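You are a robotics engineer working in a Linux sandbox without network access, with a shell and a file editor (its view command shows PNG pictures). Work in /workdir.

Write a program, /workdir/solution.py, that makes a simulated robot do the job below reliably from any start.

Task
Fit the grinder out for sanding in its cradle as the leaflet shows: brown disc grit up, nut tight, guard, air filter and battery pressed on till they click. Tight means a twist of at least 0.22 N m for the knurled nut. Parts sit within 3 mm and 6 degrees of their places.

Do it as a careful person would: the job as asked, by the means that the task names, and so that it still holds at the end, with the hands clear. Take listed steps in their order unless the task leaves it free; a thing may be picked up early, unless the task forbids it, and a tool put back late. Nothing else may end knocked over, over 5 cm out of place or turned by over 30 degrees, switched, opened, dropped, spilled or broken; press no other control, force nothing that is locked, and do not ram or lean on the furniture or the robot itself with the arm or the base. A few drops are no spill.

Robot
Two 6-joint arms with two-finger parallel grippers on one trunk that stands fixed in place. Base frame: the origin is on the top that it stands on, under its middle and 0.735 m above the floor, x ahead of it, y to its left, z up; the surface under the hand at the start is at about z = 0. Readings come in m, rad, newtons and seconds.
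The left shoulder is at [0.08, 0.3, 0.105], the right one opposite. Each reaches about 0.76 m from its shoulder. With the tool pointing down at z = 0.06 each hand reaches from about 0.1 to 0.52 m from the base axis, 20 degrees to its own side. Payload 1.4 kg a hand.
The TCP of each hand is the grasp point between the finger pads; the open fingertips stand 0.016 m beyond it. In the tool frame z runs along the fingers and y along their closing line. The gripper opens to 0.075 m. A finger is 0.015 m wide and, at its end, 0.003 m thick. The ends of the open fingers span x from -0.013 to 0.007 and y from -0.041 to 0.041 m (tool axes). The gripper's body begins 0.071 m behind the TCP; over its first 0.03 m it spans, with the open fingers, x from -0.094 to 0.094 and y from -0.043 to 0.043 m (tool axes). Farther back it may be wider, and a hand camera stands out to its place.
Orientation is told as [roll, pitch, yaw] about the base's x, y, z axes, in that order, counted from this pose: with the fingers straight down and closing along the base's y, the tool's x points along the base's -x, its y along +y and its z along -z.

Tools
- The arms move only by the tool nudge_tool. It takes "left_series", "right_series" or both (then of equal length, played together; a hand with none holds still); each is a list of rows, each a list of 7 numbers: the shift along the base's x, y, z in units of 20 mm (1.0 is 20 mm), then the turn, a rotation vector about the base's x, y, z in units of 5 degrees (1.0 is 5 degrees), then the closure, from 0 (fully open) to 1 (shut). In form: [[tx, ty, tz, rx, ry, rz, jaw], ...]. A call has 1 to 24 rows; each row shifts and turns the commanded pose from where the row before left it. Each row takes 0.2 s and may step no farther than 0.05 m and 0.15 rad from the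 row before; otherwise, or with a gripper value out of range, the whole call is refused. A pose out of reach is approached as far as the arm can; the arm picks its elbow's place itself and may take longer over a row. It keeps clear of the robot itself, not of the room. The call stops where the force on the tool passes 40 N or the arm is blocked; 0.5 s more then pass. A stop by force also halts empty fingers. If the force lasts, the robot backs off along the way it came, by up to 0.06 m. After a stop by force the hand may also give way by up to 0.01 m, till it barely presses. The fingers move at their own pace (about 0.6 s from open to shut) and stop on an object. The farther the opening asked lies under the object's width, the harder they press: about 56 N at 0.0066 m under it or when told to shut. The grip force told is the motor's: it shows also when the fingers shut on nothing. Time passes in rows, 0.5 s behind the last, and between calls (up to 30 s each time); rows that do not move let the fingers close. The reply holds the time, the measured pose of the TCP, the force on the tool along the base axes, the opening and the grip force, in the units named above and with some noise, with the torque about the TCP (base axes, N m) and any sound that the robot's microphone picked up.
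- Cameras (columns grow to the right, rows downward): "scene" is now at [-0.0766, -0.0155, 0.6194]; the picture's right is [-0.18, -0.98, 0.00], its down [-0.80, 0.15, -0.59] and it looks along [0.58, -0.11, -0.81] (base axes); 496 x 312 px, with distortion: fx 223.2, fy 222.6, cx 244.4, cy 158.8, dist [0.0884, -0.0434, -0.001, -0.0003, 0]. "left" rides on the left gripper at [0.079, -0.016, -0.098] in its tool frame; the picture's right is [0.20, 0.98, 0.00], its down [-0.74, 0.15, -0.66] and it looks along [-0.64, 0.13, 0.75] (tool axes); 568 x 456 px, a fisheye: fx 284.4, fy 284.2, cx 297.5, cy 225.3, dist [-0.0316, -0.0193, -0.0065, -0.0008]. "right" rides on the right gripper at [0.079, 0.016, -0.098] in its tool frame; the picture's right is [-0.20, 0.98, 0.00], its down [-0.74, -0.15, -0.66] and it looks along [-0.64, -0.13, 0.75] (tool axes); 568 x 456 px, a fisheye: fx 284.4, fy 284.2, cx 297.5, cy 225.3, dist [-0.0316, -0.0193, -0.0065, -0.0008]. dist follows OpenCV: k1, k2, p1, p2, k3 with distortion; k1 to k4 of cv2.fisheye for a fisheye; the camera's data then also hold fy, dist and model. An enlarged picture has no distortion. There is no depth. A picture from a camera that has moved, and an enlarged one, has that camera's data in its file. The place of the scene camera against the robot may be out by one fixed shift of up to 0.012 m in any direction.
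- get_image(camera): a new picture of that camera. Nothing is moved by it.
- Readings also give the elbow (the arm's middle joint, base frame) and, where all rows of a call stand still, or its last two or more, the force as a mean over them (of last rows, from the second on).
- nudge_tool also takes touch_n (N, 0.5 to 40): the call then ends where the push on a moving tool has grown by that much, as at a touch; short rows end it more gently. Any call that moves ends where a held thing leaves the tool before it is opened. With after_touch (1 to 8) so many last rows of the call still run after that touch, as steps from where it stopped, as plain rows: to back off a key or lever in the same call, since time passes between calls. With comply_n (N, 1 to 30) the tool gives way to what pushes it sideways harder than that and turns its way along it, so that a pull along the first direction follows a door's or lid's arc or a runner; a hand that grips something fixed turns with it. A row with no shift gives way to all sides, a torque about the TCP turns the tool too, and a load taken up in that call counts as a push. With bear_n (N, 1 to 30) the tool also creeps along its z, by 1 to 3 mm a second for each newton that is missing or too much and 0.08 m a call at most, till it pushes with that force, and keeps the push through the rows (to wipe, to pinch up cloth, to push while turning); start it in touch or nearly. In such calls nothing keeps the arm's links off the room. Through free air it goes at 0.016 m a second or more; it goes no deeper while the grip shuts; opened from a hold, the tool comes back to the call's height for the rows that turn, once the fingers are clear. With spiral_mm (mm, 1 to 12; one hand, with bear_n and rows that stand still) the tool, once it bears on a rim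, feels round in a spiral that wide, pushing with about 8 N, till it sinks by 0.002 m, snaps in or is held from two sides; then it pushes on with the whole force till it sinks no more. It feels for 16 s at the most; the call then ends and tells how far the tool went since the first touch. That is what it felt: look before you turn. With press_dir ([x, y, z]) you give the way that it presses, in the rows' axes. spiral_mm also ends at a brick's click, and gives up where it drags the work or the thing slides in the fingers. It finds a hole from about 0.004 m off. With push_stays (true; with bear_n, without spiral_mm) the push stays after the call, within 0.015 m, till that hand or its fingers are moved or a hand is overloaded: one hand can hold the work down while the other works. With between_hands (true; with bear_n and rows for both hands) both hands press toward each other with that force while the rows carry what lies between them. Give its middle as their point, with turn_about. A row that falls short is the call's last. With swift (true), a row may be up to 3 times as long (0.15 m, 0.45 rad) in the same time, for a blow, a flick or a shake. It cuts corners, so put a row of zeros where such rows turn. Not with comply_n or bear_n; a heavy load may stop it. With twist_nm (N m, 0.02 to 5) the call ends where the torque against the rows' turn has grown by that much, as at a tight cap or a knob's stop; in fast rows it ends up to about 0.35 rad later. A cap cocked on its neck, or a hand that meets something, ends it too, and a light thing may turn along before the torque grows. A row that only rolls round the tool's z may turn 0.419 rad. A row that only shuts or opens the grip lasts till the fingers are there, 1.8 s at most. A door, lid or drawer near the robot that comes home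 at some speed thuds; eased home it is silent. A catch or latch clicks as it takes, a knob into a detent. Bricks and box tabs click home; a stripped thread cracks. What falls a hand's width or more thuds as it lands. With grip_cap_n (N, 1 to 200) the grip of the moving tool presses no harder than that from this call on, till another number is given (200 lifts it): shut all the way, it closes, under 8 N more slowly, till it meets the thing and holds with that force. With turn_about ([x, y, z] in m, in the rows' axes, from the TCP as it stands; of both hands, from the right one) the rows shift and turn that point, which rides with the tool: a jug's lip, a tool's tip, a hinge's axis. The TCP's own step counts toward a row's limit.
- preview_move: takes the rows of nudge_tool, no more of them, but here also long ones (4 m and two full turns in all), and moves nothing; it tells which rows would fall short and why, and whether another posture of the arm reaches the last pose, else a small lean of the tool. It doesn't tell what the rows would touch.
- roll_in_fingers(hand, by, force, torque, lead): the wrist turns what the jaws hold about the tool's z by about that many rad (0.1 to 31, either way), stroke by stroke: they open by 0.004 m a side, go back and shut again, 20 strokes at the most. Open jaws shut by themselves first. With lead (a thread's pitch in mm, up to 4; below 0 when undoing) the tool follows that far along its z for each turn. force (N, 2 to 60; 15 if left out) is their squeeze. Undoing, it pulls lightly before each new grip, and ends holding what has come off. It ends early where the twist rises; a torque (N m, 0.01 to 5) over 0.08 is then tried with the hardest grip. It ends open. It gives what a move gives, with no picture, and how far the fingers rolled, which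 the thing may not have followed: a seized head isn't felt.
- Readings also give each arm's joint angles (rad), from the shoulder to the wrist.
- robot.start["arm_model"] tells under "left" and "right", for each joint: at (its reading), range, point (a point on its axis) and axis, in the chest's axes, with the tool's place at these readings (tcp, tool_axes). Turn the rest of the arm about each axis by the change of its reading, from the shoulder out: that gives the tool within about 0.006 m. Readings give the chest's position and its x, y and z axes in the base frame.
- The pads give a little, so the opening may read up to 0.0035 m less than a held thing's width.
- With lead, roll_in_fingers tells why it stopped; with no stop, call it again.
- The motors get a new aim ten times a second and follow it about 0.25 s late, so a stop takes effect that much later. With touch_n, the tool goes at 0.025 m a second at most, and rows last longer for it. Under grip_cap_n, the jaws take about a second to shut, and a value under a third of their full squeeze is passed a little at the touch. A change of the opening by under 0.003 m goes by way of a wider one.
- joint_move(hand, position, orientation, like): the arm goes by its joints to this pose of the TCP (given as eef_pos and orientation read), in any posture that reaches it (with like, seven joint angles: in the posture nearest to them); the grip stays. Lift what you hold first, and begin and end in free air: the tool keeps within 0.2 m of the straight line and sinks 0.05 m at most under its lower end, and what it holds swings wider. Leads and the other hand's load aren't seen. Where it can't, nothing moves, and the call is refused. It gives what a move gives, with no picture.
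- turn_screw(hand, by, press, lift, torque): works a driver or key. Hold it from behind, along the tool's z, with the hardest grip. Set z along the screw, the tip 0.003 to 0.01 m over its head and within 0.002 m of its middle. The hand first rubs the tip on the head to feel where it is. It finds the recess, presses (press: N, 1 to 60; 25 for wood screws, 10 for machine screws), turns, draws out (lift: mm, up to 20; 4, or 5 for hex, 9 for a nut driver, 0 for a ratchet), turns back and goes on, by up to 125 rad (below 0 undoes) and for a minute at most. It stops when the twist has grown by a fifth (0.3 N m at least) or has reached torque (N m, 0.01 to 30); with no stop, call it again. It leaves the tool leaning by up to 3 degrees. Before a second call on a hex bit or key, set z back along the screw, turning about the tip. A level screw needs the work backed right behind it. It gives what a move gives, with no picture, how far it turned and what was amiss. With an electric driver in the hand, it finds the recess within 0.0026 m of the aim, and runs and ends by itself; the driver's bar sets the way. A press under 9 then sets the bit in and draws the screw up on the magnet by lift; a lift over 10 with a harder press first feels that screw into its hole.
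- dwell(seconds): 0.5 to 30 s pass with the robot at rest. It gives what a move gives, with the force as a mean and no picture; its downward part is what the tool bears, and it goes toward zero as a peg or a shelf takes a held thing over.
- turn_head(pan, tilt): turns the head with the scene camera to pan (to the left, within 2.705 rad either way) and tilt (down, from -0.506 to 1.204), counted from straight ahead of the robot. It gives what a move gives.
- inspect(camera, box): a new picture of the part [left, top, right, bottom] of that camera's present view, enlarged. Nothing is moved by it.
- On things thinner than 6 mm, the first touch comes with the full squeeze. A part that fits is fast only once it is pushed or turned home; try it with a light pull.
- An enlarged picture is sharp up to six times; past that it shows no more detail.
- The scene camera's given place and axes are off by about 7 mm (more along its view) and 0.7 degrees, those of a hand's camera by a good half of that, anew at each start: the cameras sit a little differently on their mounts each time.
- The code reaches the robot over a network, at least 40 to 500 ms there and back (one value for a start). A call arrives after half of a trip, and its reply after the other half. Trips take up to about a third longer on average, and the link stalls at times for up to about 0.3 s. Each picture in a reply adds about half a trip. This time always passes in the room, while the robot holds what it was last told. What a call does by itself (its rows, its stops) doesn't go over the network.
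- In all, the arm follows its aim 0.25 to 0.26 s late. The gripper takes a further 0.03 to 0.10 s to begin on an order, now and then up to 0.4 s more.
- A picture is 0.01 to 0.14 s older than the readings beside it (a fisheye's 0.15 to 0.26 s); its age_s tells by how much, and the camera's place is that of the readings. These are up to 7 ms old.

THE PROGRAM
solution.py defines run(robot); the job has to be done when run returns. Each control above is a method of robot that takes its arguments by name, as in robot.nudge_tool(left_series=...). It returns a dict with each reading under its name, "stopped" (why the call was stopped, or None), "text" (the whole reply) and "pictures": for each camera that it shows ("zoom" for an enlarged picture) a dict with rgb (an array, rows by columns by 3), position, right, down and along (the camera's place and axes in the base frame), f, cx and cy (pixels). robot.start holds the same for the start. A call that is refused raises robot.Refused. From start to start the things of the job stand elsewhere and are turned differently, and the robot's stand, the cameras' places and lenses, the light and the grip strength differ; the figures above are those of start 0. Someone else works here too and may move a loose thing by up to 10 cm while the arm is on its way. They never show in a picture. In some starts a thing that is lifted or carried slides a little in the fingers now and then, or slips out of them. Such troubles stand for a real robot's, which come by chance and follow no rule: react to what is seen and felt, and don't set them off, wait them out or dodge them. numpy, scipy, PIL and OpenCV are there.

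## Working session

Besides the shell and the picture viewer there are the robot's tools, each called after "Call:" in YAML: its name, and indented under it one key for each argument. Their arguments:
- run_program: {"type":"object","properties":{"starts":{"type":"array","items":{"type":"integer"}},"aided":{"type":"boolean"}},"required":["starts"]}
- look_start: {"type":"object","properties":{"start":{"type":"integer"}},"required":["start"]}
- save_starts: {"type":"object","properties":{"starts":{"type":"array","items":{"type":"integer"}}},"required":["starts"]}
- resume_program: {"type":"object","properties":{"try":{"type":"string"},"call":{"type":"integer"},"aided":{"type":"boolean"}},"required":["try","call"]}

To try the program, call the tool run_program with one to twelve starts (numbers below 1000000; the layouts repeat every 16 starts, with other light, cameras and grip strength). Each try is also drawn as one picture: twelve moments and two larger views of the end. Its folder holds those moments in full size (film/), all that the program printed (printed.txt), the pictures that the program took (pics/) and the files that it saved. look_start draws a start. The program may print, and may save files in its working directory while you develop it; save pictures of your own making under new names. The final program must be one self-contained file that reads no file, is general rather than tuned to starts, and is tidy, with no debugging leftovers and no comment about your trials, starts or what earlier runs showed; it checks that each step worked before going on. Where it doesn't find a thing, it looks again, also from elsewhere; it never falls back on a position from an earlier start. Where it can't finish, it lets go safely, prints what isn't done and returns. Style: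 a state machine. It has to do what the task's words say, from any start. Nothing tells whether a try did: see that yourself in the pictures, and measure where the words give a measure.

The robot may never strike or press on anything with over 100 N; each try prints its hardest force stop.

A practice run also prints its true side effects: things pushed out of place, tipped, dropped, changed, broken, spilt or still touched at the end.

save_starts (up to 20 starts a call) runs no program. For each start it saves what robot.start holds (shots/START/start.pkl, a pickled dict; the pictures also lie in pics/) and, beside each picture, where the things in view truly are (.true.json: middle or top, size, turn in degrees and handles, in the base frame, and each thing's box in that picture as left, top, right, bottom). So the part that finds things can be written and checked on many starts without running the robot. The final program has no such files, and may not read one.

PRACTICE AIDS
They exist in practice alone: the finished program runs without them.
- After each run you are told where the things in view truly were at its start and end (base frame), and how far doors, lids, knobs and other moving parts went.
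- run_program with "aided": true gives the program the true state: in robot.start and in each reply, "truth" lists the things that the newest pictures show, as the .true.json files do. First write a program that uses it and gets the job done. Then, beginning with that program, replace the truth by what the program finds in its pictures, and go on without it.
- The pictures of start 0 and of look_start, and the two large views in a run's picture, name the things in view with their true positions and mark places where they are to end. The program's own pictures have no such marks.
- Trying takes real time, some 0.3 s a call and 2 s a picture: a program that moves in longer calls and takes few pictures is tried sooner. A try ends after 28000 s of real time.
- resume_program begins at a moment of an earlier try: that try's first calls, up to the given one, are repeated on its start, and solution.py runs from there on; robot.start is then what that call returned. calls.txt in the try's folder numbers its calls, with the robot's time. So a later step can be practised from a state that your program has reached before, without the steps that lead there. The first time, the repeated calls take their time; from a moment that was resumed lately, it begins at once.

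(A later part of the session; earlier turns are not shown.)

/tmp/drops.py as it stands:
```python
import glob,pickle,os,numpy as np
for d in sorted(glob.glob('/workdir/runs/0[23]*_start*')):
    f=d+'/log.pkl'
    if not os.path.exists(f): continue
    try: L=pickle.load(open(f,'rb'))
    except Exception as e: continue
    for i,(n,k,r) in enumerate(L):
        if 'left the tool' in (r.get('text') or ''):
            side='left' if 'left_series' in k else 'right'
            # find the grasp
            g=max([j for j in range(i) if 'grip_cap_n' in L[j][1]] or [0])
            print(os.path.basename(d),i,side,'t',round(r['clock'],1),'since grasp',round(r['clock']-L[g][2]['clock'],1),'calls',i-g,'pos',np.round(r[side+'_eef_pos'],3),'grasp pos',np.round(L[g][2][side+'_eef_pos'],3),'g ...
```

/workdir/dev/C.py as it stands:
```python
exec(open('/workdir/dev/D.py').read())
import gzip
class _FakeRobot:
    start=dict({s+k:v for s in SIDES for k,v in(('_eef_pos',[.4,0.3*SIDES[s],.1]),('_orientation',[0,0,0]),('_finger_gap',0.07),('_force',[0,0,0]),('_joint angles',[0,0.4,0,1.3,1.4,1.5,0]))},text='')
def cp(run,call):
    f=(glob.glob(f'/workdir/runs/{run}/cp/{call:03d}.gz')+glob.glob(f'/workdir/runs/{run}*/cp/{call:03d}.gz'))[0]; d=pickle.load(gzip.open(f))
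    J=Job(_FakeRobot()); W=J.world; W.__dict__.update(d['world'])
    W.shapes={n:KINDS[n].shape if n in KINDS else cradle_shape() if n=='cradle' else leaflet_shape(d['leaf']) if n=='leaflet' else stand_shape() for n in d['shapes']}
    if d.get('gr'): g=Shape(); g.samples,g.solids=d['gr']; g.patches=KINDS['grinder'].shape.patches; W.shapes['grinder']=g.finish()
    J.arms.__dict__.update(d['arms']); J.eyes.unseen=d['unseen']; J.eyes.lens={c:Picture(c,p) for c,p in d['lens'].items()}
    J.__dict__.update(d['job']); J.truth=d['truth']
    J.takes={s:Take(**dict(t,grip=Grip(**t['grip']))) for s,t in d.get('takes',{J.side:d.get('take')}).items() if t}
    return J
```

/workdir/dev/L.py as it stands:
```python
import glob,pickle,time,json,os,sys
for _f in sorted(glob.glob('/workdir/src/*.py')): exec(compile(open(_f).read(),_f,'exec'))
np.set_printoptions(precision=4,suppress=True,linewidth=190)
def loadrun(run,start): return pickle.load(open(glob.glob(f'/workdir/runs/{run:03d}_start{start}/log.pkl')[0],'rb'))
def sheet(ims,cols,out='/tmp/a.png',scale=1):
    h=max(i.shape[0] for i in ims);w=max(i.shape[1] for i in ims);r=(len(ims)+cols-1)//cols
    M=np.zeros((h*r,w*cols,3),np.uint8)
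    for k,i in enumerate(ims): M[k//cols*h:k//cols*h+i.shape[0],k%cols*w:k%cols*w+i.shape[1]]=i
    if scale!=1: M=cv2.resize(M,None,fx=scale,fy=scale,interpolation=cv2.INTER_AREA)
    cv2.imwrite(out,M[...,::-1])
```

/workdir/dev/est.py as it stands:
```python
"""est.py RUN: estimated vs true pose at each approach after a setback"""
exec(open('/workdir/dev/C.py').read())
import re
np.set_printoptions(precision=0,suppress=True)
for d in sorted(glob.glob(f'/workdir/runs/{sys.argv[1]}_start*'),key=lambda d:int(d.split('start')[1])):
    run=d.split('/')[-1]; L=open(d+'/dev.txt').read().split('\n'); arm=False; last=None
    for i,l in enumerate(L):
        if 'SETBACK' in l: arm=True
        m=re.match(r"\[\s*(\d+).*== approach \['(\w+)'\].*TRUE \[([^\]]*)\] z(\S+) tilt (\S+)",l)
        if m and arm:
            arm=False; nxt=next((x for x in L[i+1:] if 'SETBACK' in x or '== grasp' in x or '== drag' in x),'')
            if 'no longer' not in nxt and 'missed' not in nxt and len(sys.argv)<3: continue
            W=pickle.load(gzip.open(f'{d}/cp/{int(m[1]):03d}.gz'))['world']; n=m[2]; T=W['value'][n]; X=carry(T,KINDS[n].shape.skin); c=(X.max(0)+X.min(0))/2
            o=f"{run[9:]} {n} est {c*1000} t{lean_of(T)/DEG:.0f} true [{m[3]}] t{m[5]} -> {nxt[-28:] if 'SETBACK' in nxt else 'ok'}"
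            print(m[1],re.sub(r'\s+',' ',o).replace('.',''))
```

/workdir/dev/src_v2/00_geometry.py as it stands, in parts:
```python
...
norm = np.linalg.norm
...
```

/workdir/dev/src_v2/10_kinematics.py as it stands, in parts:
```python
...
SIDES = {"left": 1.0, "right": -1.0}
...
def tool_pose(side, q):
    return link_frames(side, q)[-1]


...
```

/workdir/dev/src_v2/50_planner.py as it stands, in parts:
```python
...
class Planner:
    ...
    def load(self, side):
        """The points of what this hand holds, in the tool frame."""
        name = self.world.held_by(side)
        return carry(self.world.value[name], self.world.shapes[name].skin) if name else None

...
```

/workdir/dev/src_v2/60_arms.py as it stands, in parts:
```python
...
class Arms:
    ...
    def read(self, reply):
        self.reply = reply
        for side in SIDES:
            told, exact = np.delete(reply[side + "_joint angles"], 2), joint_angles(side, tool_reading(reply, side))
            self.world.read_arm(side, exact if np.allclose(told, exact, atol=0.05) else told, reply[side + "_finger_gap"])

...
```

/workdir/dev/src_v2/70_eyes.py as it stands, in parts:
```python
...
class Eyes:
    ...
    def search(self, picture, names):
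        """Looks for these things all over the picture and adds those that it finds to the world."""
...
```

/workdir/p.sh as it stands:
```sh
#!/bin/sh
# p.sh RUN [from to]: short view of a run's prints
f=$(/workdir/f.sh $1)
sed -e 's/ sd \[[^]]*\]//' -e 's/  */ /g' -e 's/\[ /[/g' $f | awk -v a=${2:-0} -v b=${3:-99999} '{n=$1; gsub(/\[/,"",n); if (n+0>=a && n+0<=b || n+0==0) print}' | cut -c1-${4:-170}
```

```bash
cd /workdir; cat ed.py; cat > /tmp/t.py <<'E'
exec(open('/workdir/dev/D.py').read())
import gzip,re,collections
np.set_printoptions(precision=1,suppress=True,linewidth=200)
D=[]
for f in glob.glob('/workdir/runs/038*/cp/*.gz')[::2]:
    d=pickle.load(gzip.open(f))
    for s in SIDES: D.append(norm((tool_pose(s,d['world']['joints'][s])-d['arms']['aim'][s])[:3,3])*1000)
print(np.percentile(D,[50,90,99,100]))
G=collections.defaultdict(list)
for f in glob.glob('/workdir/runs/03[5-9]*/dev.txt'):
    prev=''
    for l in open(f):
        m=re.search(r"== (\w+) \['(\w+)'\].* gap ([-\d.]+)",l)
        if m and m.group(1)=='align': G[m.group(2)].append(float(m.group(3)))
        if m and m.group(1)=='take_stock' and 'DROPPED' in prev: G['empty'].append(float(m.group(3))); prev=''
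        if 'DROPPED' in l: prev=l
for k,v in G.items(): print(k,len(v),np.percentile(v,[0,10,50,90,100]))
E
python3 /tmp/t.py; cat dev/drops.py; python3 dev/drops.py 039 | head -90
```

```text
def sub(f,a,b,n=1):
    f='/workdir/src/'+f if not f.startswith(('/','dev')) else f
    s=open(f).read(); assert s.count(a)==n,(f,a,s.count(a)); open(f,'w').write(s.replace(a,b))
[ 4.9 12.3 21.1 42.3]
empty 76 [ 0.   0.   0.  34.5 75.1]
flange 47 [33.7 34.  36.4 36.8 37. ]
pad 44 [7.3 8.  8.6 9.  9.4]
nut 42 [37.7 38.1 38.5 39.  39.2]
filter 40 [56.  56.  56.3 56.4 56.7]
guard 47 [1.7 2.3 3.1 3.8 4.1]
disc 36 [0.  0.1 0.4 0.7 0.9]
battery 36 [43.4 43.5 43.8 61.9 62.1]
import glob,re,sys,numpy as np
for d in sorted(glob.glob(f'/workdir/runs/{sys.argv[1]}_start*'),key=lambda d:int(d.split('start')[1])):
    L=open(d+'/dev.txt').read().split('\n'); cur=None; rows={}
    for l in L:
        m=re.match(r"\[\s*(\d+)\s+(\d+)s\] (.*)",l)
        if not m: continue
        n,t,s=int(m[1]),int(m[2]),m[3]
        k=re.match(r"== (\w+) \['(\w+)'\]",s)
        if k:
            cur=k[2]; r=rows.setdefault(cur,dict(n0=n,st=[],sb=0,res='?',drop=None,fell=None)); r['n1']=n
            if k[1] in('hand_over','put_down','drag','set_aside','withdraw'): r['st'].append(k[1][0].upper())
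            if r['drop'] and not r['fell'] and k[1]=='take_stock':
                q=re.search(r"TRUE \[([^\]]*)\] z(\S+) tilt (\S+)",s); r['fell']=f"({' '.join(q[1].replace('.','').split())}) t{q[3]}" if q else '-'
        if cur:
            if s.startswith('DROPPED'): r['drop']=n
            if s.startswith('SETBACK'): r['sb']+=1
            if 'verified' in s or (cur=='nut' and '== screw' in s): r['res']='ok'
            if s.startswith('GIVE UP'): r['res']='FAIL'
    print(d.split('_')[-1],int(d.split('start')[1])%16)
    for p,r in rows.items():
        if r['res']!='ok' or len(sys.argv)>2: print(f"   {p:8s}{r['res']:5s} {r['n0']}-{r['n1']} drop@{r['drop']} {r['fell']} sb{r['sb']} {''.join(r['st'])}")
start104 8
   disc    FAIL  279-433 drop@367 (421 304 5) t5 sb7 SHW
   nut     FAIL  433-534 drop@459 (407 123 35) t126 sb7 D
start105 9
   disc    FAIL  313-480 drop@381 (482 15 1) t180 sb7 SHP
start106 10
   flange  FAIL  128-182 drop@141 (155 168 4) t0 sb7 SS
start107 11
   disc    FAIL  299-390 drop@311 (419 289 61) t0 sb7 
   battery ?     564-737 drop@594 (450 -155 50) t0 sb3 SHWSHPSHWS
start108 12
   guard   FAIL  0-94 drop@29 (144 -310 27) t180 sb7 
   disc    FAIL  254-344 drop@268 (420 240 61) t0 sb7 
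   battery ?     551-677 drop@563 (542 -205 31) t90 sb5 
start109 13
   disc    FAIL  266-335 drop@None None sb7 
   nut     FAIL  335-349 drop@None None sb7 
   filter  FAIL  349-363 drop@None None sb7 
   battery FAIL  363-377 drop@None None sb8 
start110 14
start111 15
start112 0
   disc    FAIL  284-494 drop@None None sb7 
   filter  ?     665-719 drop@677 (167 -80 21) t90 sb1 SHP
start113 1
   pad     FAIL  162-303 drop@176 (438 206 44) t129 sb7 
   disc    FAIL  303-431 drop@None None sb7 
   nut     FAIL  431-520 drop@450 (377 -290 7) t0 sb7 
   battery ?     597-622 drop@611 (416 -371 31) t90 sb3 
start114 2
   pad     ?     129-251 drop@141 (298 180 50) t90 sb5 
start116 4
   disc    FAIL  211-237 drop@None None sb7 
```

```bash
cd /workdir; cat q.sh; for a in "104 367 433" "105 381 480" "112 284 494"; do set -- $a; echo "--- $1"; awk -v a=$2 -v b=$3 '{n=substr($0,2,3)+0} n>=a&&n<=b' runs/039_start$1/dev.txt | grep "== \|SETBACK\|track.* disc" | grep -v "take_stock\|== find" | sed 's/ F \[.*//; s/\['"'"'disc'"'"'\]//' | cut -c1-130 | head -60; done
```

```text
#!/bin/sh
# q.sh RUN from to: compact
/workdir/p.sh $1 ${2:-0} ${3:-9999} 300 | grep -v "track\|observe\|^Setback" | sed -e 's/ F \[.*//' -e "s/\['\([a-z]*\)'\]/\1/" -e 's/np.float64(\(0\.[0-9]\{4\}\)[0-9]*)/\1/' | awk '/== (find|approach|close_in|grasp|lift|align|insert|press|release|verify|screw)/{print $1,$2,$4,$5,$6; next} {print}' | cut -c1-${4:-135}
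--- 104
[367 1899s] SETBACK the brown disc is not in the hand
[378 1937s] == approach  left  TRUE [421. 304.   5.] z-1 tilt 5 yaw 20.0 gap 74.9
[380 1950s]     track left disc q0.83 n90 d [-0.  -0.1  0.1] [-0.1 -0.  -0. ]
[380 1951s] == close_in  left  TRUE [421. 304.   5.] z-1 tilt 5 yaw 20.0 gap 51.0
[382 1957s]     track left disc q0.77 n58 d [0.8 1.6 0.7] [ 0.2 -0.3  0.2]
[384 1964s] == grasp  left  TRUE [421. 304.   5.] z-1 tilt 5 yaw 20.0 gap 51.0
[385 1966s] == lift  left  TRUE [421. 305.   5.] z-2 tilt 5 yaw 20.0 gap 43.2
[387 1973s]     track left disc q0.82 n88 d [-1.2 -0.3  1.7] [ 1.7  0.9 -0.5]
[387 1973s] == set_aside  left  TRUE [422. 305.  59.] z52 tilt 5 yaw 20.0 gap 43.2
[387 1973s] == hand_over  left  TRUE [422. 305.  59.] z52 tilt 5 yaw 20.0 gap 43.2
[391 2003s]     track left disc q0.80 n100 d [ 0.1 -0.  -0.1] [ 0.  -0.4 -0. ]
[395 2021s]     track right disc q0.78 n90 d [ 1.7 -3.9  4.4] [ 0.6 -0.2 -0.3]
[395 2021s] == close_in  right  TRUE [214.  47. 191.] z142 tilt 43 yaw -146.0 gap 16.7
[397 2028s]     track right disc q0.81 n91 d [-0.3 -0.6  0. ] [0.1 0.1 0. ]
[399 2037s] == grasp  right  TRUE [213.  47. 190.] z141 tilt 43 yaw -146.0 gap 16.7
[400 2039s] == withdraw  right  TRUE [213.  47. 190.] z141 tilt 43 yaw -146.0 gap 0.5
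[406 2065s]     track right disc q0.81 n82 d [-1.1  0.2 -0.4] [0.4 0.3 0.2]
[406 2066s] == carry  right  TRUE [212.  46. 187.] z138 tilt 44 yaw -146.0 gap 0.5
[409 2079s]     track right disc q0.73 n82 d [0.  0.7 0.3] [ 0.1 -0.   0.4]
[410 2082s]     track scene disc q0.78 n94 d [1.  0.3 0.6] [0.5 0.1 0.2]
[410 2082s] == align  right  off [-3.1 -2.4 35.8] sd [0.2 0.2 0.1] lean 6.6 yaw 46.1 TRUE [359.  89. 189.] z180 tilt 7 yaw 155.0 g
[412 2088s]     track right disc q0.77 n81 d [-0.2  0.1  0. ] [0.  0.  0.1]
[413 2090s]     track scene disc q0.84 n93 d [-0.5 -0.5 -0.1] [ 0.1 -0.1 -0.2]
[415 2097s]     track right disc q0.75 n81 d [-0.1  0.   0. ] [0.1 0.1 0.1]
[416 2099s]     track scene disc q0.78 n93 d [-0.  -0.1  0.1] [ 0.  -0.1 -0.1]
[416 2099s] == insert  right  off [ 0.5  0.6 19.4] sd [0.2 0.2 0.1] lean 7.3 yaw 44.6 TRUE [363.  85. 171.] z163 tilt 7 yaw 154.0 
[418 2107s]     track right disc q0.81 n26 d [-0.  -0.1  0. ] [-0.  -0.  -0.1]
[419 2110s]     track scene disc q0.79 n93 d [-0.  -0.4  0.1] [ 0.1 -0.2 -0.2]
[421 2122s]     track right disc q0.00 n0 d [0. 0. 0.] [0. 0. 0.]
[422 2125s]     track scene disc q0.81 n93 d [-0.1  0.2  0.1] [-0.  -0.2  0.1]
[422 2125s] == release  right  off [0.5 0.2 5. ] sd [0.2 0.2 0.1] lean 6.7 yaw 44.9 TRUE [362.  85. 157.] z149 tilt 7 yaw 155.0 ga
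[424 2137s] == verify  right  off [0.5 0.2 5. ] sd [0.2 0.2 0.1] lean 6.7 yaw 44.9 TRUE [361.  85. 153.] z152 tilt 0 yaw 163.0 gap
[424 2144s] SETBACK no clear way was found
[426 2152s] == approach  right  off [0.5 0.2 5. ] sd [0.2 0.2 0.1] lean 6.7 yaw 44.9 TRUE [361.  85. 153.] z152 tilt 0 yaw 163.0 g
[433 2190s]     track left disc q0.50 n95 d [0. 0. 0.] [0. 0. 0.]
[433 2190s] SETBACK the brown disc is no longer where it was
[433 2190s] == give_up  left  TRUE [361.  85. 153.] z152 tilt 0 yaw 163.0 gap 35.7
[433 2191s] == approach ['nut'] left  TRUE [486.  88.   7.] z0 tilt 0 yaw 169.0 gap 35.7
--- 105
[381 2431s] SETBACK the arm was stopped on its way
[407 2713s] SETBACK the disc was not found
[436 3007s] SETBACK the disc was not found
[448 3079s] == approach  left  TRUE [482.  15.   1.] z0 tilt 180 yaw 117.0 gap 74.6
[451 3095s]     track left disc q0.42 n84 d [0. 0. 0.] [0. 0. 0.]
[451 3095s] SETBACK the brown disc is no longer where it was
[477 3318s] == approach  left  TRUE [482.  15.   1.] z0 tilt 180 yaw 117.0 gap 75.1
[480 3355s]     track right disc q0.33 n104 d [0. 0. 0.] [0. 0. 0.]
[480 3355s] SETBACK the brown disc is no longer where it was
[480 3355s] == give_up  right  TRUE [482.  15.   1.] z0 tilt 180 yaw 117.0 gap 23.7
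[480 3355s] == approach ['nut'] right  TRUE [ 433. -199.    7.] z0 tilt 0 yaw -1.0 gap 23.7
--- 112
[284 1674s] == go_on ['pad'] right  TRUE [360. -10. 143.] z134 tilt 0 yaw -180.0 gap 22.4
[284 1674s] == approach  right  TRUE [439. 131.  46.] z-15 tilt 68 yaw -107.0 gap 22.4
[287 1698s]     track left disc q0.30 n101 d [0. 0. 0.] [0. 0. 0.]
[287 1698s] SETBACK the brown disc is no longer where it was
[326 2031s] SETBACK the disc was not found
[373 2349s] SETBACK the disc was not found
[406 2457s] == approach  right  TRUE [439. 131.  46.] z-15 tilt 68 yaw -107.0 gap 75.1
[408 2471s]     track right disc q0.69 n89 d [ -1.6 -17.5  -0. ] [-1.5 -0.   1. ]
[408 2471s] == close_in  right  TRUE [439. 131.  46.] z-15 tilt 68 yaw -107.0 gap 17.4
[410 2477s]     track right disc q0.38 n89 d [0. 0. 0.] [0. 0. 0.]
[410 2477s] SETBACK the brown disc is no longer where it was
[426 2554s] == approach  left  TRUE [439. 131.  46.] z-15 tilt 68 yaw -107.0 gap 74.9
[428 2576s]     track left disc q0.28 n94 d [0. 0. 0.] [0. 0. 0.]
[428 2576s] SETBACK the brown disc is no longer where it was
[460 2873s] == approach  left  TRUE [439. 131.  46.] z-15 tilt 68 yaw -107.0 gap 74.6
[462 2890s]     track left disc q0.23 n104 d [0. 0. 0.] [0. 0. 0.]
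[462 2890s] SETBACK the brown disc is no longer where it was
[492 3109s] == approach  right  TRUE [439. 131.  46.] z-15 tilt 68 yaw -107.0 gap 74.9
[494 3124s]     track right disc q0.30 n94 d [0. 0. 0.] [0. 0. 0.]
[494 3124s] SETBACK the brown disc is no longer where it was
[494 3124s] == give_up  right  TRUE [439. 131.  46.] z-15 tilt 68 yaw -107.0 gap 23.1
[494 3124s] == approach ['nut'] right  TRUE [416.  71.   7.] z0 tilt 0 yaw -121.0 gap 23.1
```

```bash
cd /workdir; cat dev/pp.py; python3 dev/est.py 039 | grep -i "disc\|pad\|battery" | head -60; python3 dev/pp.py 039_start105 381 452
```

```text
import pickle,sys,cv2,numpy as np
run=sys.argv[1]; a,b=int(sys.argv[2]),int(sys.argv[3]); kinds=sys.argv[4].split(',') if len(sys.argv)>4 else ['get_image','inspect']
L=pickle.load(open(f'/workdir/runs/{run}/log.pkl','rb')); ims=[]
for i in range(a,min(b+1,len(L))):
    n,kw,r=L[i]
    if n in kinds:
        for c,p in r['pictures'].items():
            im=cv2.resize(p['rgb'],(400,int(400*p['rgb'].shape[0]/p['rgb'].shape[1])),interpolation=cv2.INTER_AREA); im=np.pad(im,((0,max(0,330-im.shape[0])),(0,0),(0,0)))[:330].copy()
            cv2.putText(im,f"{i} {kw.get('camera')}",(3,15),0,0.55,(255,255,0),2); ims.append(im)
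while len(ims)%4: ims.append(ims[0]*0)
cv2.imwrite('/tmp/a.png',np.vstack([np.hstack(ims[k:k+4]) for k in range(0,len(ims),4)])[...,::-1])
279 104 disc est [423 238 60] t1 true [382 261 34] t42 -> sc is no longer where it was
426 104 disc est [ 1 0 157] t7 true [361 85 153] t0 -> sc is no longer where it was
448 105 disc est [ 526 -138 35] t58 true [482 15 1] t180 -> sc is no longer where it was
477 105 disc est [512 -49 37] t45 true [482 15 1] t180 -> sc is no longer where it was
326 107 disc est [409 280 55] t101 true [419 289 61] t0 -> sc is no longer where it was
339 107 disc est [412 280 53] t101 true [419 289 61] t0 -> sc is no longer where it was
350 107 disc est [411 279 55] t100 true [419 289 61] t0 -> sc is no longer where it was
361 107 disc est [411 279 55] t99 true [419 289 61] t0 -> sc is no longer where it was
372 107 disc est [411 280 54] t99 true [419 289 61] t0 -> sc is no longer where it was
387 107 disc est [475 318 11] t13 true [419 289 61] t0 -> sc is no longer where it was
279 108 disc est [423 238 55] t97 true [420 240 61] t0 -> sc is no longer where it was
290 108 disc est [423 239 55] t97 true [420 240 61] t0 -> sc is no longer where it was
309 108 disc est [422 239 55] t98 true [420 240 61] t0 -> sc is no longer where it was
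320 108 disc est [423 239 55] t97 true [420 240 61] t0 -> sc is no longer where it was
331 108 disc est [424 239 55] t98 true [420 240 61] t0 -> sc is no longer where it was
342 108 disc est [421 239 56] t86 true [420 240 61] t0 -> sc is no longer where it was
272 109 disc est [340 172 60] t0 true [375 192 12] t4 -> sc is no longer where it was
406 112 disc est [ 551 -188 37] t56 true [439 131 46] t68 -> sc is no longer where it was
426 112 disc est [539 18 31] t42 true [439 131 46] t68 -> sc is no longer where it was
460 112 disc est [561 69 14] t143 true [439 131 46] t68 -> sc is no longer where it was
492 112 disc est [ 539 -211 36] t47 true [439 131 46] t68 -> sc is no longer where it was
189 113 pad est [436 213 39] t128 true [438 206 44] t129 -> ad is no longer where it was
208 113 pad est [436 214 39] t128 true [438 206 44] t129 -> ad is no longer where it was
225 113 pad est [438 214 38] t128 true [438 206 44] t129 -> ad is no longer where it was
301 113 pad est [436 213 40] t128 true [438 206 44] t129 -> ad is no longer where it was
303 113 disc est [418 243 60] t0 true [496 240 1] t0 -> sc is no longer where it was
215 116 disc est [426 170 60] t0 true [492 198 1] t0 -> sc is no longer where it was
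219 116 disc est [427 170 60] t0 true [492 198 1] t0 -> sc is no longer where it was
223 116 disc est [427 170 60] t0 true [492 198 1] t0 -> sc is no longer where it was
227 116 disc est [427 170 60] t0 true [492 198 1] t0 -> sc is no longer where it was
231 116 disc est [427 170 60] t0 true [492 198 1] t0 -> sc is no longer where it was
235 116 disc est [427 170 60] t0 true [492 198 1] t0 -> sc is no longer where it was
```

View /tmp/a.png

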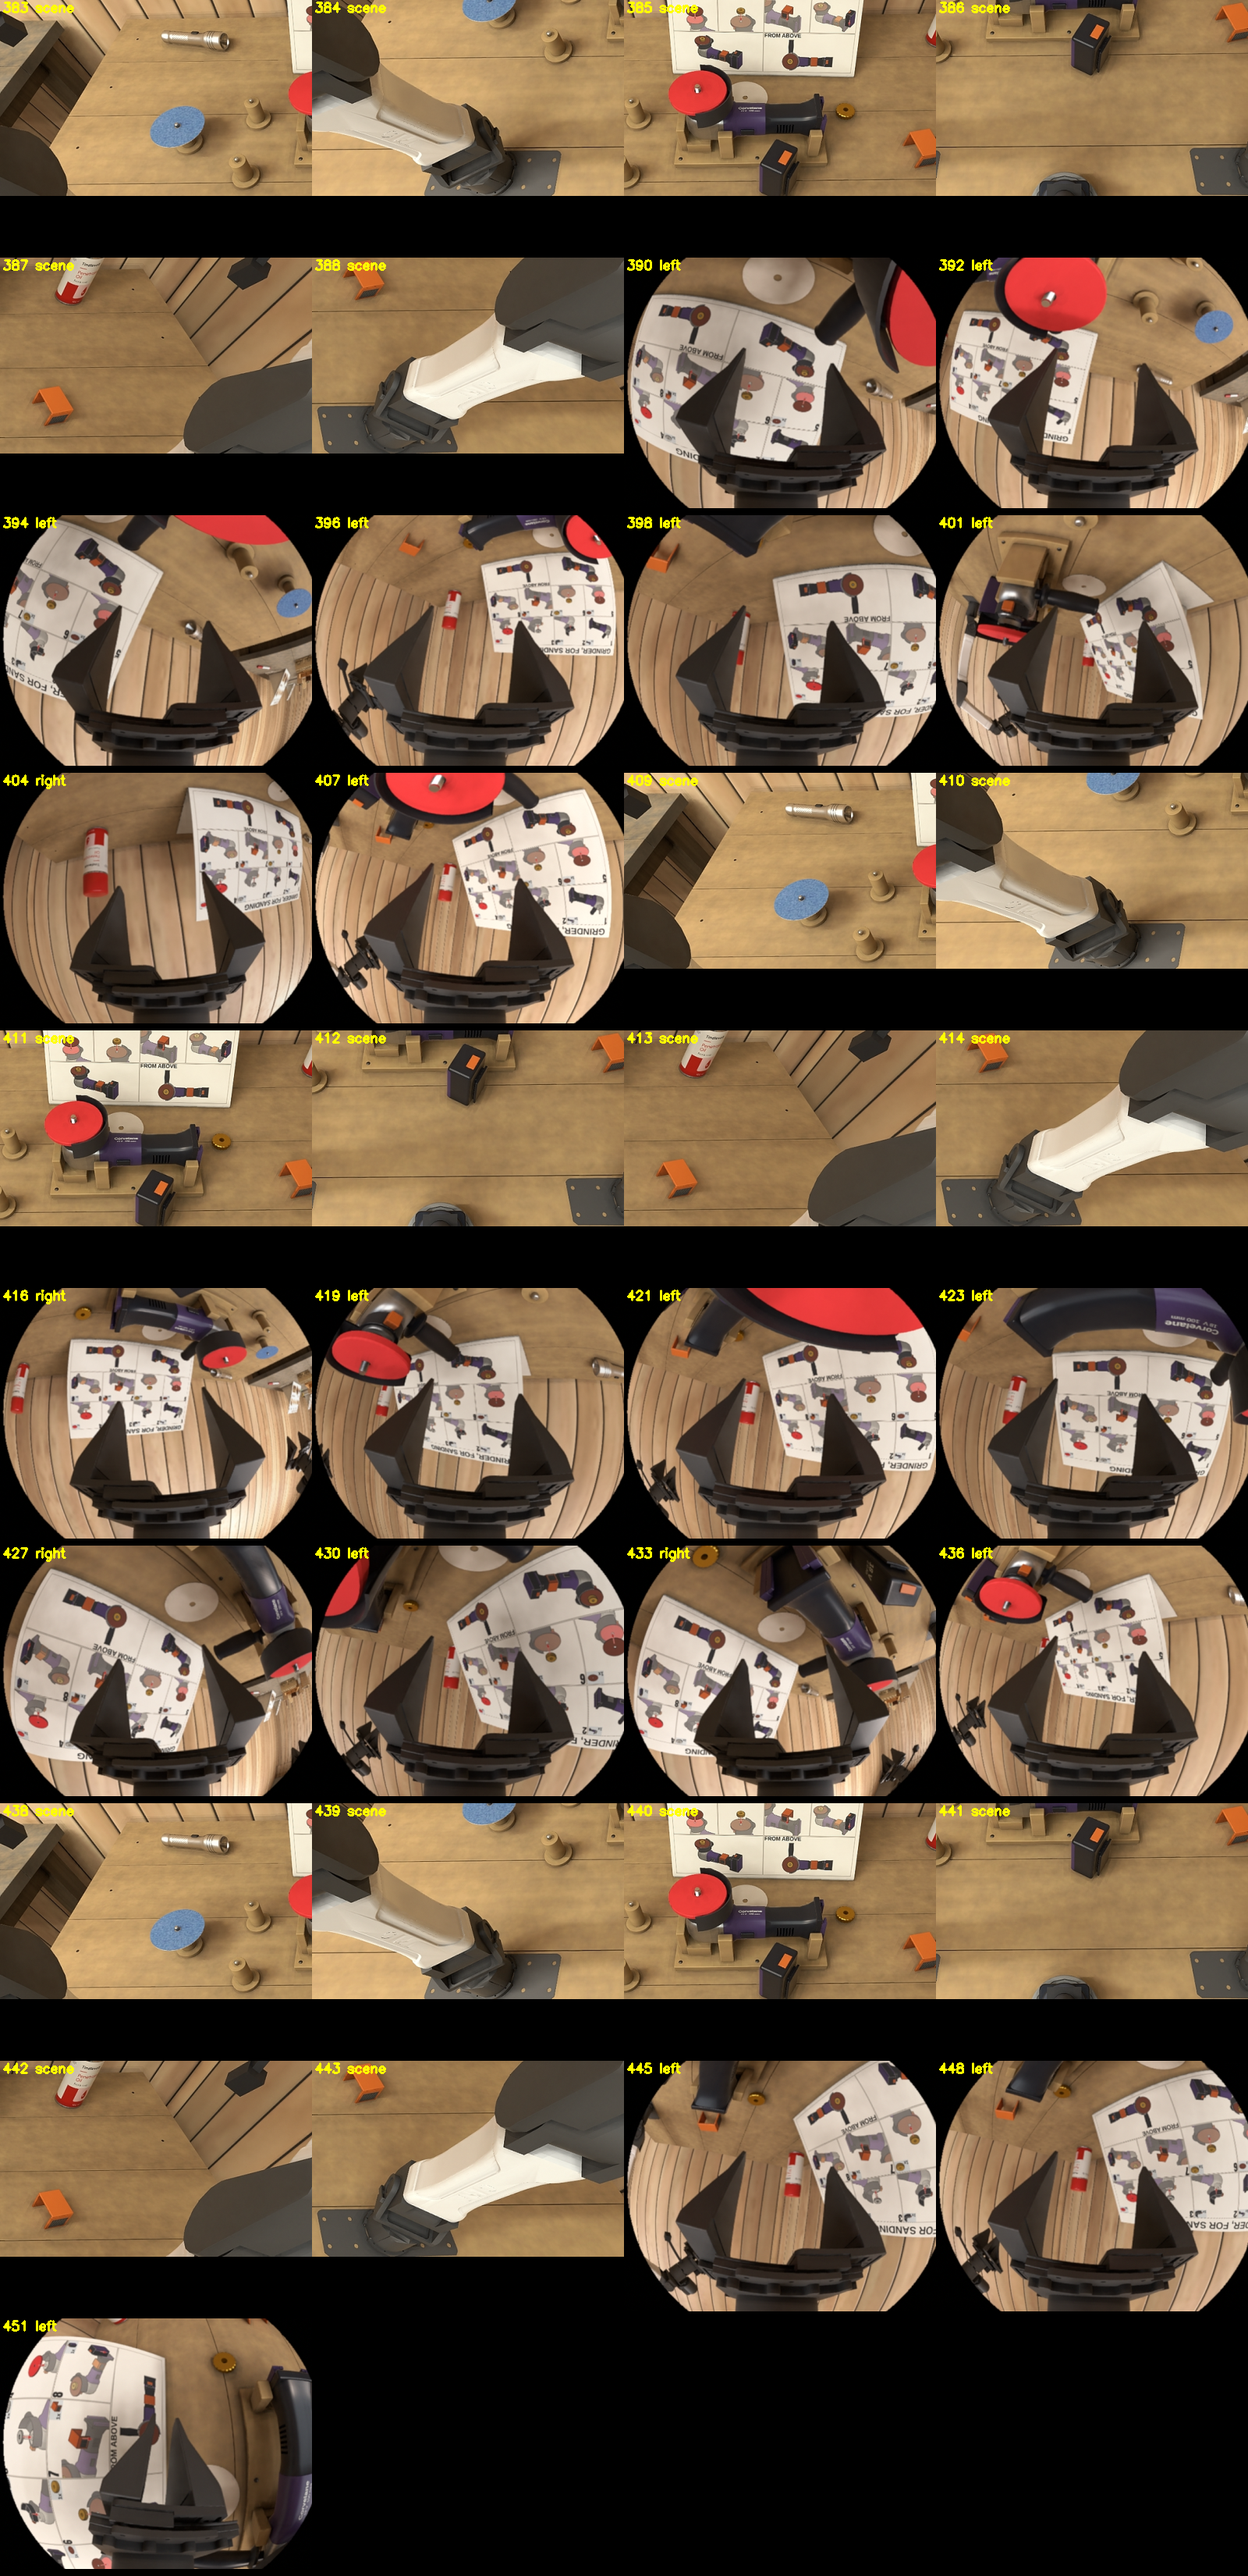

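```bash
cd /workdir; ls -t dev | head -30; cat dev/D.py; cat src/30_vision.py; grep -n "def disc_shape" -A22 src/20_shapes.py; grep -n "def pad_shape" -A22 src/20_shapes.py;  grep -n "def leaflet_shape" -A12 src/20_shapes.py; grep -n "def stand_shape" -A12 src/20_shapes.py
```

```text
src_v2
est.py
drops.py
tail.py
C.py
moved.py
pp.py
feas.py
src_v1
fallen.py
bench.py
first.py
L.py
replay.py
f.py
h.py
d.py
J.py
tail0.py
top.py
D.py
x1.py
off.py
e5.py
dim.json
fingerfit.py
st46.pkl
ba.py
models.py
e4.py
exec(open('/workdir/dev/L.py').read())
TN={'guard':'black guard','flange':'steel flange','nut':'knurled nut','pad':'red backing pad','disc':'brown sanding disc','blue disc':'blue sanding disc','filter':'orange air filter','battery':'battery pack'}
def survey(s):
    L=loadrun(7 if s<24 else 8,s); tr={}
    for n,k,d in L:
        for t in d.get('truth') or []: tr[t['name']]=t
    W=World(); last=[d for n,k,d in L if 'left_eef_pos' in d][-1]
    for h in SIDES: W.read_arm(h,joint_angles(h,tool_reading(last,h)),last[h+'_finger_gap'])
    Z=[d['pictures']['zoom'] for n,k,d in L if n=='inspect']; pic=Picture.joined([Picture('scene',z) for z in Z])
    W.put('scene camera',camera_pose(Z[0]),spread((6,6,12),0.6))
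    return W,pic,tr
def true_pose(tr,k):
    t=tr[TN[k]]; return shift(*t['centre'][:2],t['foot_top_z'][0])@turn(2,t['yaw']*DEG)@shift({'guard':-.0095,'battery':-.002}.get(k,0))
def overlay(W,pic,names,im=None,col=(0,255,0)):
    im=pic.rgb.copy() if im is None else im
    for n in names:
        T=W.relative(n,pic.camera+' camera')[0]
        u=pic.edges_of(W.shape(n),T,W.hider(W.eye(pic.camera),(n,),pic.camera))[0]
        for p in u: cv2.circle(im,tuple(int(round(v*16)) for v in p),12,col,-1,cv2.LINE_AA,4)
    return im
def crop(W,pic,im,X,r=70,k=3):
    u=pic.project(carry(inverse(W.eye(pic.camera)),np.array([X])))[0].astype(int)
    return cv2.resize(np.pad(im,((r,r),(r,r),(0,0)))[u[1]:u[1]+2*r,u[0]:u[0]+2*r],None,fx=k,fy=k,interpolation=cv2.INTER_CUBIC)
def layout(s,done=()):
    W,pic,tr=survey(s); W.joints={h:PARK.copy() for h in SIDES}
    for n in 'left','right': pass
    E=Eyes(None,W); X,shown=E.in_view(pic,TABLE[::3,::3]); E.find_leaflet(pic,pic.colour_layers(X[shown])['white'])
    g=tr['cordless grinder']['centre']; G=shift(0.36,g[1]+0.096)@turn(2,-np.pi/2); C=spread(1,1)
    W.add('grinder',KINDS['grinder'].shape,G,C); W.add('cradle',cradle_shape(),G,C)
    for k in TN:
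        T=true_pose(tr,k); W.add(k,KINDS[k].shape,T,C)
        if KINDS[k].level: W.add(k+' stand',stand_shape(),shift(*T[:2,3]),C)
    return W
def describe(W,name,t):
    T=t.tool(W.pose(name)); z=T[:3,2]; x=T[:3,0]
    tilt=np.arccos(-z[2])/DEG; head=np.arctan2(*(z[1::-1] if tilt>1 else -x[1::-1]))/DEG
    return f"{t.side[0]} h{head:.0f} t{tilt:.0f}{'v' if t.way[2]==-1 else ''}{'' if t.direct else ' S'} {t.score:.2f}"
# ---------------------------------------------------------------------------------------------------------------------
# Pictures, and fitting shapes to them
# ---------------------------------------------------------------------------------------------------------------------

# Middle and spread of each colour against the table's, in log(red / green), log(blue / green) and log(brightness).
COLOURS = {
    "dark": ((-0.14, 0.4, -0.95), (0.16, 0.3, 0.4)),
    "purple": ((-0.01, 0.73, -0.45), (0.12, 0.15, 0.45)),
    "grey": ((0.0, 0.21, -0.1), (0.22, 0.12, 0.45)),
    "gold": ((0.17, -0.85, -0.5), (0.14, 0.33, 0.5)),
    "orange": ((0.43, -0.38, -0.17), (0.12, 0.22, 0.45)),
    "red": ((1.0, 0.34, -0.1), (0.28, 0.18, 0.45)),
    "brown": ((0.2, 0.08, -0.09), (0.07, 0.09, 0.35)),
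    "blue": ((-0.45, 0.61, 0.1), (0.14, 0.17, 0.45)),
    "white": ((-0.17, 0.28, 0.5), (0.09, 0.11, 0.28)),
}


def camera_pose(data):
    axes = Rotation.from_matrix(np.array([data["right"], data["down"], data["along"]]).T)
    return pose(data["position"], axes.as_matrix())


class Picture:
    """A camera's picture and its lens. Points are given in the camera's frame."""

    def __init__(self, camera, data):
        self.camera, self.rgb, self.model, self.dist = camera, data["rgb"], data.get("model"), data.get("dist")
        self.focal, self.centre = np.array([data["f"], data.get("fy", data["f"])]), np.array([data["cx"], data["cy"]])
        self.size = np.array(self.rgb.shape[1::-1])
        self.log = np.log(cv2.GaussianBlur(self.rgb.astype(np.float32), (0, 0), 0.8) + 25)
        self.covered = np.ones(self.rgb.shape[:2], bool)
        self._directed = None

    @classmethod
    def joined(cls, tiles):
        """One picture out of enlarged ones from the same camera pose."""
        focal = np.mean([tile.focal[0] for tile in tiles])
        low = np.min([-tile.centre / tile.focal for tile in tiles], 0) * focal
        high = np.max([(tile.size - tile.centre) / tile.focal for tile in tiles], 0) * focal
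        size = tuple((high - low).astype(int))
        rgb, covered = np.zeros((*size[::-1], 3), np.uint8), np.zeros(size[::-1], bool)
        for tile in tiles:
            scale = focal / tile.focal
            warp = np.c_[np.diag(scale), -low - scale * tile.centre]
            inside = cv2.warpAffine(np.full(tile.rgb.shape[:2], 255, np.uint8), warp, size) == 255
            rgb[inside] = cv2.warpAffine(tile.rgb, warp, size, flags=cv2.INTER_CUBIC)[inside]
            covered |= inside
        whole = cls(tiles[0].camera, {"rgb": rgb, "f": focal, "cx": -low[0], "cy": -low[1]})
        whole.covered = cv2.erode(covered.astype(np.uint8), np.ones((7, 7))) > 0
        return whole

    def project(self, X):
        side, k = X[..., :2], self.dist
        if self.model == "fisheye":
            angle = np.minimum(np.arctan2(norm(side, axis=-1), X[..., 2]), 1.3)[..., None]
            side = unit(side) * angle * np.polyval([*k[3::-1], 1], angle ** 2)
        else:
            side = side / np.maximum(X[..., 2:], MM)
        if self.model == "radial":
            r2 = np.minimum((side ** 2).sum(-1, keepdims=True), 2.2)
            skew = np.array([k[3], k[2]])
            side = side * (np.polyval([k[4], k[1], k[0], 1], r2) + 2 * (side @ skew)[..., None]) + skew * r2
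        return side * self.focal + self.centre

    def value_at(self, layer, u):
        u = np.clip(u + 0.5, 0, self.size - 1).astype(int)
        return layer[..., u[..., 1], u[..., 0]]

    def shows(self, X):
        u = self.project(X)
        return ((u > 3) & (u < self.size - 4)).all(-1) & (unit(X)[..., 2] > 0.47) & self.value_at(self.covered, u)

    def edges_of(self, shape, T, hidden, most=2000):
        """The visible edge samples of a shape at pose T: pixels, pixel normals, and the pixels' rates by its twist."""
        eye = inverse(T)[:3, 3]
        X, normal, facing, outline = shape.contour(eye)
        k = np.flatnonzero(facing & self.shows(carry(T, X)))
        k = k[::len(k) // (2 * most) + 1]
        k = k[~shape.hides(eye, X[k] + 0.0004 * normal[k] * outline[k, None])]
        k = k[~hidden(carry(T, X[k]))]
        u = self.project(carry(T, X[k]))
        rate = np.stack([(self.project(carry(T, X[k] + 1e-5 * axis)) - u) / 1e-5 for axis in np.eye(3)], 2)
        along = unit(np.einsum("nij,nj->ni", rate, shape.direction[k]))
        turning = np.cross(X[k, None], rate) * (1, 1, not shape.is_round)
        return u, along[:, ::-1] * (-1, 1), np.concatenate([rate, turning], 2)

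    def edge_layers(self, blur):
        """For eight directions, how much more edge there is near each pixel than in its surroundings."""
        if self._directed is None:
            gx, gy = cv2.Sobel(self.log, cv2.CV_32F, 1, 0) / 4, cv2.Sobel(self.log, cv2.CV_32F, 0, 1) / 4
            xx, xy, yy = (5 * (a * b).mean(2) - 4 * a.mean(2) * b.mean(2) for a, b in ((gx, gx), (gx, gy), (gy, gy)))
            strength, angle = (xx + yy) / (xx + yy + 0.01), 0.5 * np.arctan2(2 * xy, xx - yy)
            self._directed = {0: [strength * np.cos(angle - k * np.pi / 8) ** 12 for k in range(8)]}
        if blur not in self._directed:
            layers = (np.sqrt(cv2.GaussianBlur(a, (0, 0), blur) * blur / 2 + 0.01) for a in self._directed[0])
            self._directed[blur] = np.array([a - 0.8 * cv2.blur(a, (int(6 * blur + 9),) * 2) for a in layers])
        return self._directed[blur]

    def edge_match(self, U, normals, blur):
        """How well each of the sets of edge pixels U lies on edges of the right direction."""
        direction = np.round(np.arctan2(normals[:, 1], normals[:, 0]) / np.pi * 8).astype(int) % 8
        U = np.clip(U + 0.5, 0, self.size - 1).astype(int)
        return self.edge_layers(blur)[direction, U[..., 1], U[..., 0]].mean(-1)

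    def edges_across(self, u, normals, reach):
        """The offsets and weights of the four strongest edges along each normal."""
        steps, along = np.arange(-reach - 2, reach + 3)[:, None], normals[:, None, ::-1] * (-1, 1)
        grids = [(u[:, None] + steps * normals[:, None] + k * along).astype(np.float32) for k in range(-2, 3)]
        profile = np.mean([cv2.remap(self.log, grid, None, cv2.INTER_LINEAR, borderMode=cv2.BORDER_REPLICATE)
                           for grid in grids], 0)
        slope = profile[:, 2:] - profile[:, :-2]
        strength = np.sqrt((slope ** 2).mean(2) + 4 * slope.var(2))
        before, here, after = strength[:, :-2], strength[:, 1:-1], strength[:, 2:]
        peaks = np.where((here >= before) & (here > after), here, 0)
        best = np.arange(len(u))[:, None], np.argsort(-peaks, 1)[:, :4]
        fine = 0.5 * (before - after)[best] / np.minimum((before - 2 * here + after)[best], -1e-9)
        peaks = peaks[best]
        weights = peaks ** 2 / (peaks ** 2 + 0.06 ** 2) * np.sqrt(peaks / (peaks[:, :1] + 1e-9))
        return best[1] - reach + np.clip(fine, -1, 1), weights

    def tints(self):
        log = np.log(cv2.GaussianBlur(self.rgb.astype(np.float32), (0, 0), 1.0) + 8)
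        return np.dstack([log[..., 0] - log[..., 1], log[..., 2] - log[..., 1], log.mean(2)])

    def colour_layers(self, table):
        """For each colour, how well each pixel has it; the points given lie on the bare table."""
        tints = self.tints()
        tints -= np.median(self.value_at(np.moveaxis(tints, 2, 0), self.project(table)), 1)
        return {name: np.exp(-0.125 * (((tints - np.float32(middle)) / np.float32(spread)) ** 2).sum(2) ** 2)
                for name, (middle, spread) in COLOURS.items()}


def pixel_spread(rates, covariance):
    return np.sqrt(np.einsum("nai,ij,naj->n", rates, covariance, rates).mean() / 2)


def rough_fit(picture, u, normals, rates, covariance, seed=0):
    """Cross-entropy search for the twist that lays the edges best on the picture."""
    random = np.random.default_rng(seed)
    some = random.permutation(len(u))[:300]
    u, normals, rates = u[some], normals[some], rates[some]
    prior, mean = np.linalg.inv(covariance), np.zeros(6)
    for count in (2000, 600, 600, 600, 600):
        blur = min((1.5, 2.5, 4.0, 7.0), key=lambda b: abs(b - pixel_spread(rates, covariance) / 4))
        twists = np.vstack([mean, random.multivariate_normal(mean, covariance, count, method="eigh")])
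        scores = picture.edge_match(u + np.einsum("nai,ki->kna", rates, twists), normals, blur)
        best = twists[np.argsort(0.002 * (twists @ prior * twists).sum(1) - scores)[:30]]
        mean, covariance = best[:8].mean(0), np.cov(best.T) + 0.15 * covariance
    return best[0]


@dataclass
class Fit:
    """What a picture tells about a twist, in information form; quality is the share of the edges that were found."""
    quality: float = 0.0
    count: int = 0
    information: np.ndarray = None
    pull: np.ndarray = None


def fit_edges(picture, shape, T, covariance, hidden):
    """Fits the shape, expected at pose T in the camera's frame with this covariance of its twist."""
    twist, prior, fit = np.zeros(6), np.linalg.inv(covariance), Fit()
    u, normals, rates = picture.edges_of(shape, T, hidden)
    expected = len(u)
    if expected < 15:
        return fit
    if pixel_spread(rates, covariance) > 2.0:
        twist = rough_fit(picture, u, normals, rates, covariance)
    for widening in (4.0, 2.0, 1.0):
        u, normals, rates = picture.edges_of(shape, T @ from_twist(twist), hidden)
        if len(u) < 15:
            return Fit(count=expected)
        per_mm = norm(rates[:, :, :3], axis=(1, 2)) * MM / np.sqrt(2)
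        blur, error = np.maximum(0.7, 0.17 * per_mm), np.hypot(0.35, 0.22 * per_mm)
        offsets, weights = picture.edges_across(u, normals, int(2 * widening * np.median(blur)) + 2)
        J = np.einsum("na,nai->ni", normals, rates)
        offsets = offsets + (J @ twist)[:, None]
        for narrowing in (1.4, 1.2, 1.0, 1.0):
            likely = weights * np.exp(-0.5 * ((offsets - (J @ twist)[:, None]).T / (blur * widening * narrowing)).T ** 2)
            found = likely.sum(1) / (likely.sum(1) + 0.15)
            target = (likely * offsets).sum(1) / (likely.sum(1) + 1e-12)
            # Neighbouring samples share their errors, so a whole fit counts only as a few independent ones.
            weight = found / error ** 2 * min(0.3, (40 if widening > 1 else 16) / (found.sum() + 1e-9))
            fit = Fit(found.sum() / max(len(u), 0.75 * expected), len(u), J.T @ (J * weight[:, None]), J.T @ (weight * target))
            twist = np.linalg.solve(prior + fit.information, fit.pull)
    return fit


253:def disc_shape(colour):
254-    s = Shape()
255-    s.arc(49.6, 0.5, (0.01, 1), (0.01, -1), 0.5)
256-    s.drum((50, 0), (50, 1))
257-    for paint, facing in ((colour, EZ), ("white", -EZ)):
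258-        s.patch(paint, np.vstack([R * circle(16) + 0.5 * EZ for R in (20, 44)]), facing)
259-    return s.finish(is_round=True)
260-
261-
262-def stand_shape():
263-    s = Shape()
264-    s.rod((0, 0, 12), (0, 0, 58), 14.8)
265-    s.arc(25.1, 6.6, (0, 1), (1, 0), 1.0)
266-    s.arc(26.1, 0, (0, -1), (1, 0))
267-    for levels in (((26.1, 0), (26.1, 7.6)), ((15, 0), (15, 60)), ((4, 60), (4, 66))):
268-        s.drum(*levels)
269-    return s.finish()
270-
271-
272-def filter_shape():
273-    """Origin between its feet, x along the body that it straddles."""
274-    s = Shape()
275-    s.box((-20.9, -28.4, 40.4), (20.9, 28.4, 44.1), 1.3, OUTLINE)
237:def pad_shape():
238-    s = Shape()
239-    s.arc(5, 18, (0, 1), (-1, 0))
240-    s.arc(49, 17.2, (0, 1), (1, 0), 0.8, OUTLINE)
241-    s.arc(49.8, 11.5, (0.2, -1), (1, 0))
242-    s.rod((0, 0, 11.5), (0, 0, 17), 49.8)
243-    s.arc(17, 0, (0, -1), (1, -0.3))
244-    s.arc(18.8, 4.7, (0.2, -1), (1, -0.3))
245-    s.drum((18.8, 4.7), (50, 11.5), (50, 18))
246-    s.drum((17, 0), (18.8, 4.7))
247-    s.patch("red", np.vstack([R * circle(16) + 17 * EZ for R in (20, 44)]), EZ)
248-    s.patch("dark", np.vstack([R * circle(16) + 8 * EZ for R in (20, 38)]), -EZ)
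249-    s.patch("red", 48 * circle(16) + 11.5 * EZ, -EZ)
250-    return s.finish(is_round=True)
251-
252-
253-def disc_shape(colour):
254-    s = Shape()
255-    s.arc(49.6, 0.5, (0.01, 1), (0.01, -1), 0.5)
256-    s.drum((50, 0), (50, 1))
257-    for paint, facing in ((colour, EZ), ("white", -EZ)):
258-        s.patch(paint, np.vstack([R * circle(16) + 0.5 * EZ for R in (20, 44)]), facing)
259-    return s.finish(is_round=True)
369:def leaflet_shape(width):
370-    """Origin in the middle of its foot, x toward its back."""
371-    s = Shape()
372-    s.solid([(x, y, z) for x, z in ((0, 0), (0, 15), (85, 275), (200, 275), (200, 0)) for y in (-width / 2, width / 2)])
373-    return s.finish()
374-
375-
262:def stand_shape():
263-    s = Shape()
264-    s.rod((0, 0, 12), (0, 0, 58), 14.8)
265-    s.arc(25.1, 6.6, (0, 1), (1, 0), 1.0)
266-    s.arc(26.1, 0, (0, -1), (1, 0))
267-    for levels in (((26.1, 0), (26.1, 7.6)), ((15, 0), (15, 60)), ((4, 60), (4, 66))):
268-        s.drum(*levels)
269-    return s.finish()
270-
271-
272-def filter_shape():
273-    """Origin between its feet, x along the body that it straddles."""
274-    s = Shape()
```

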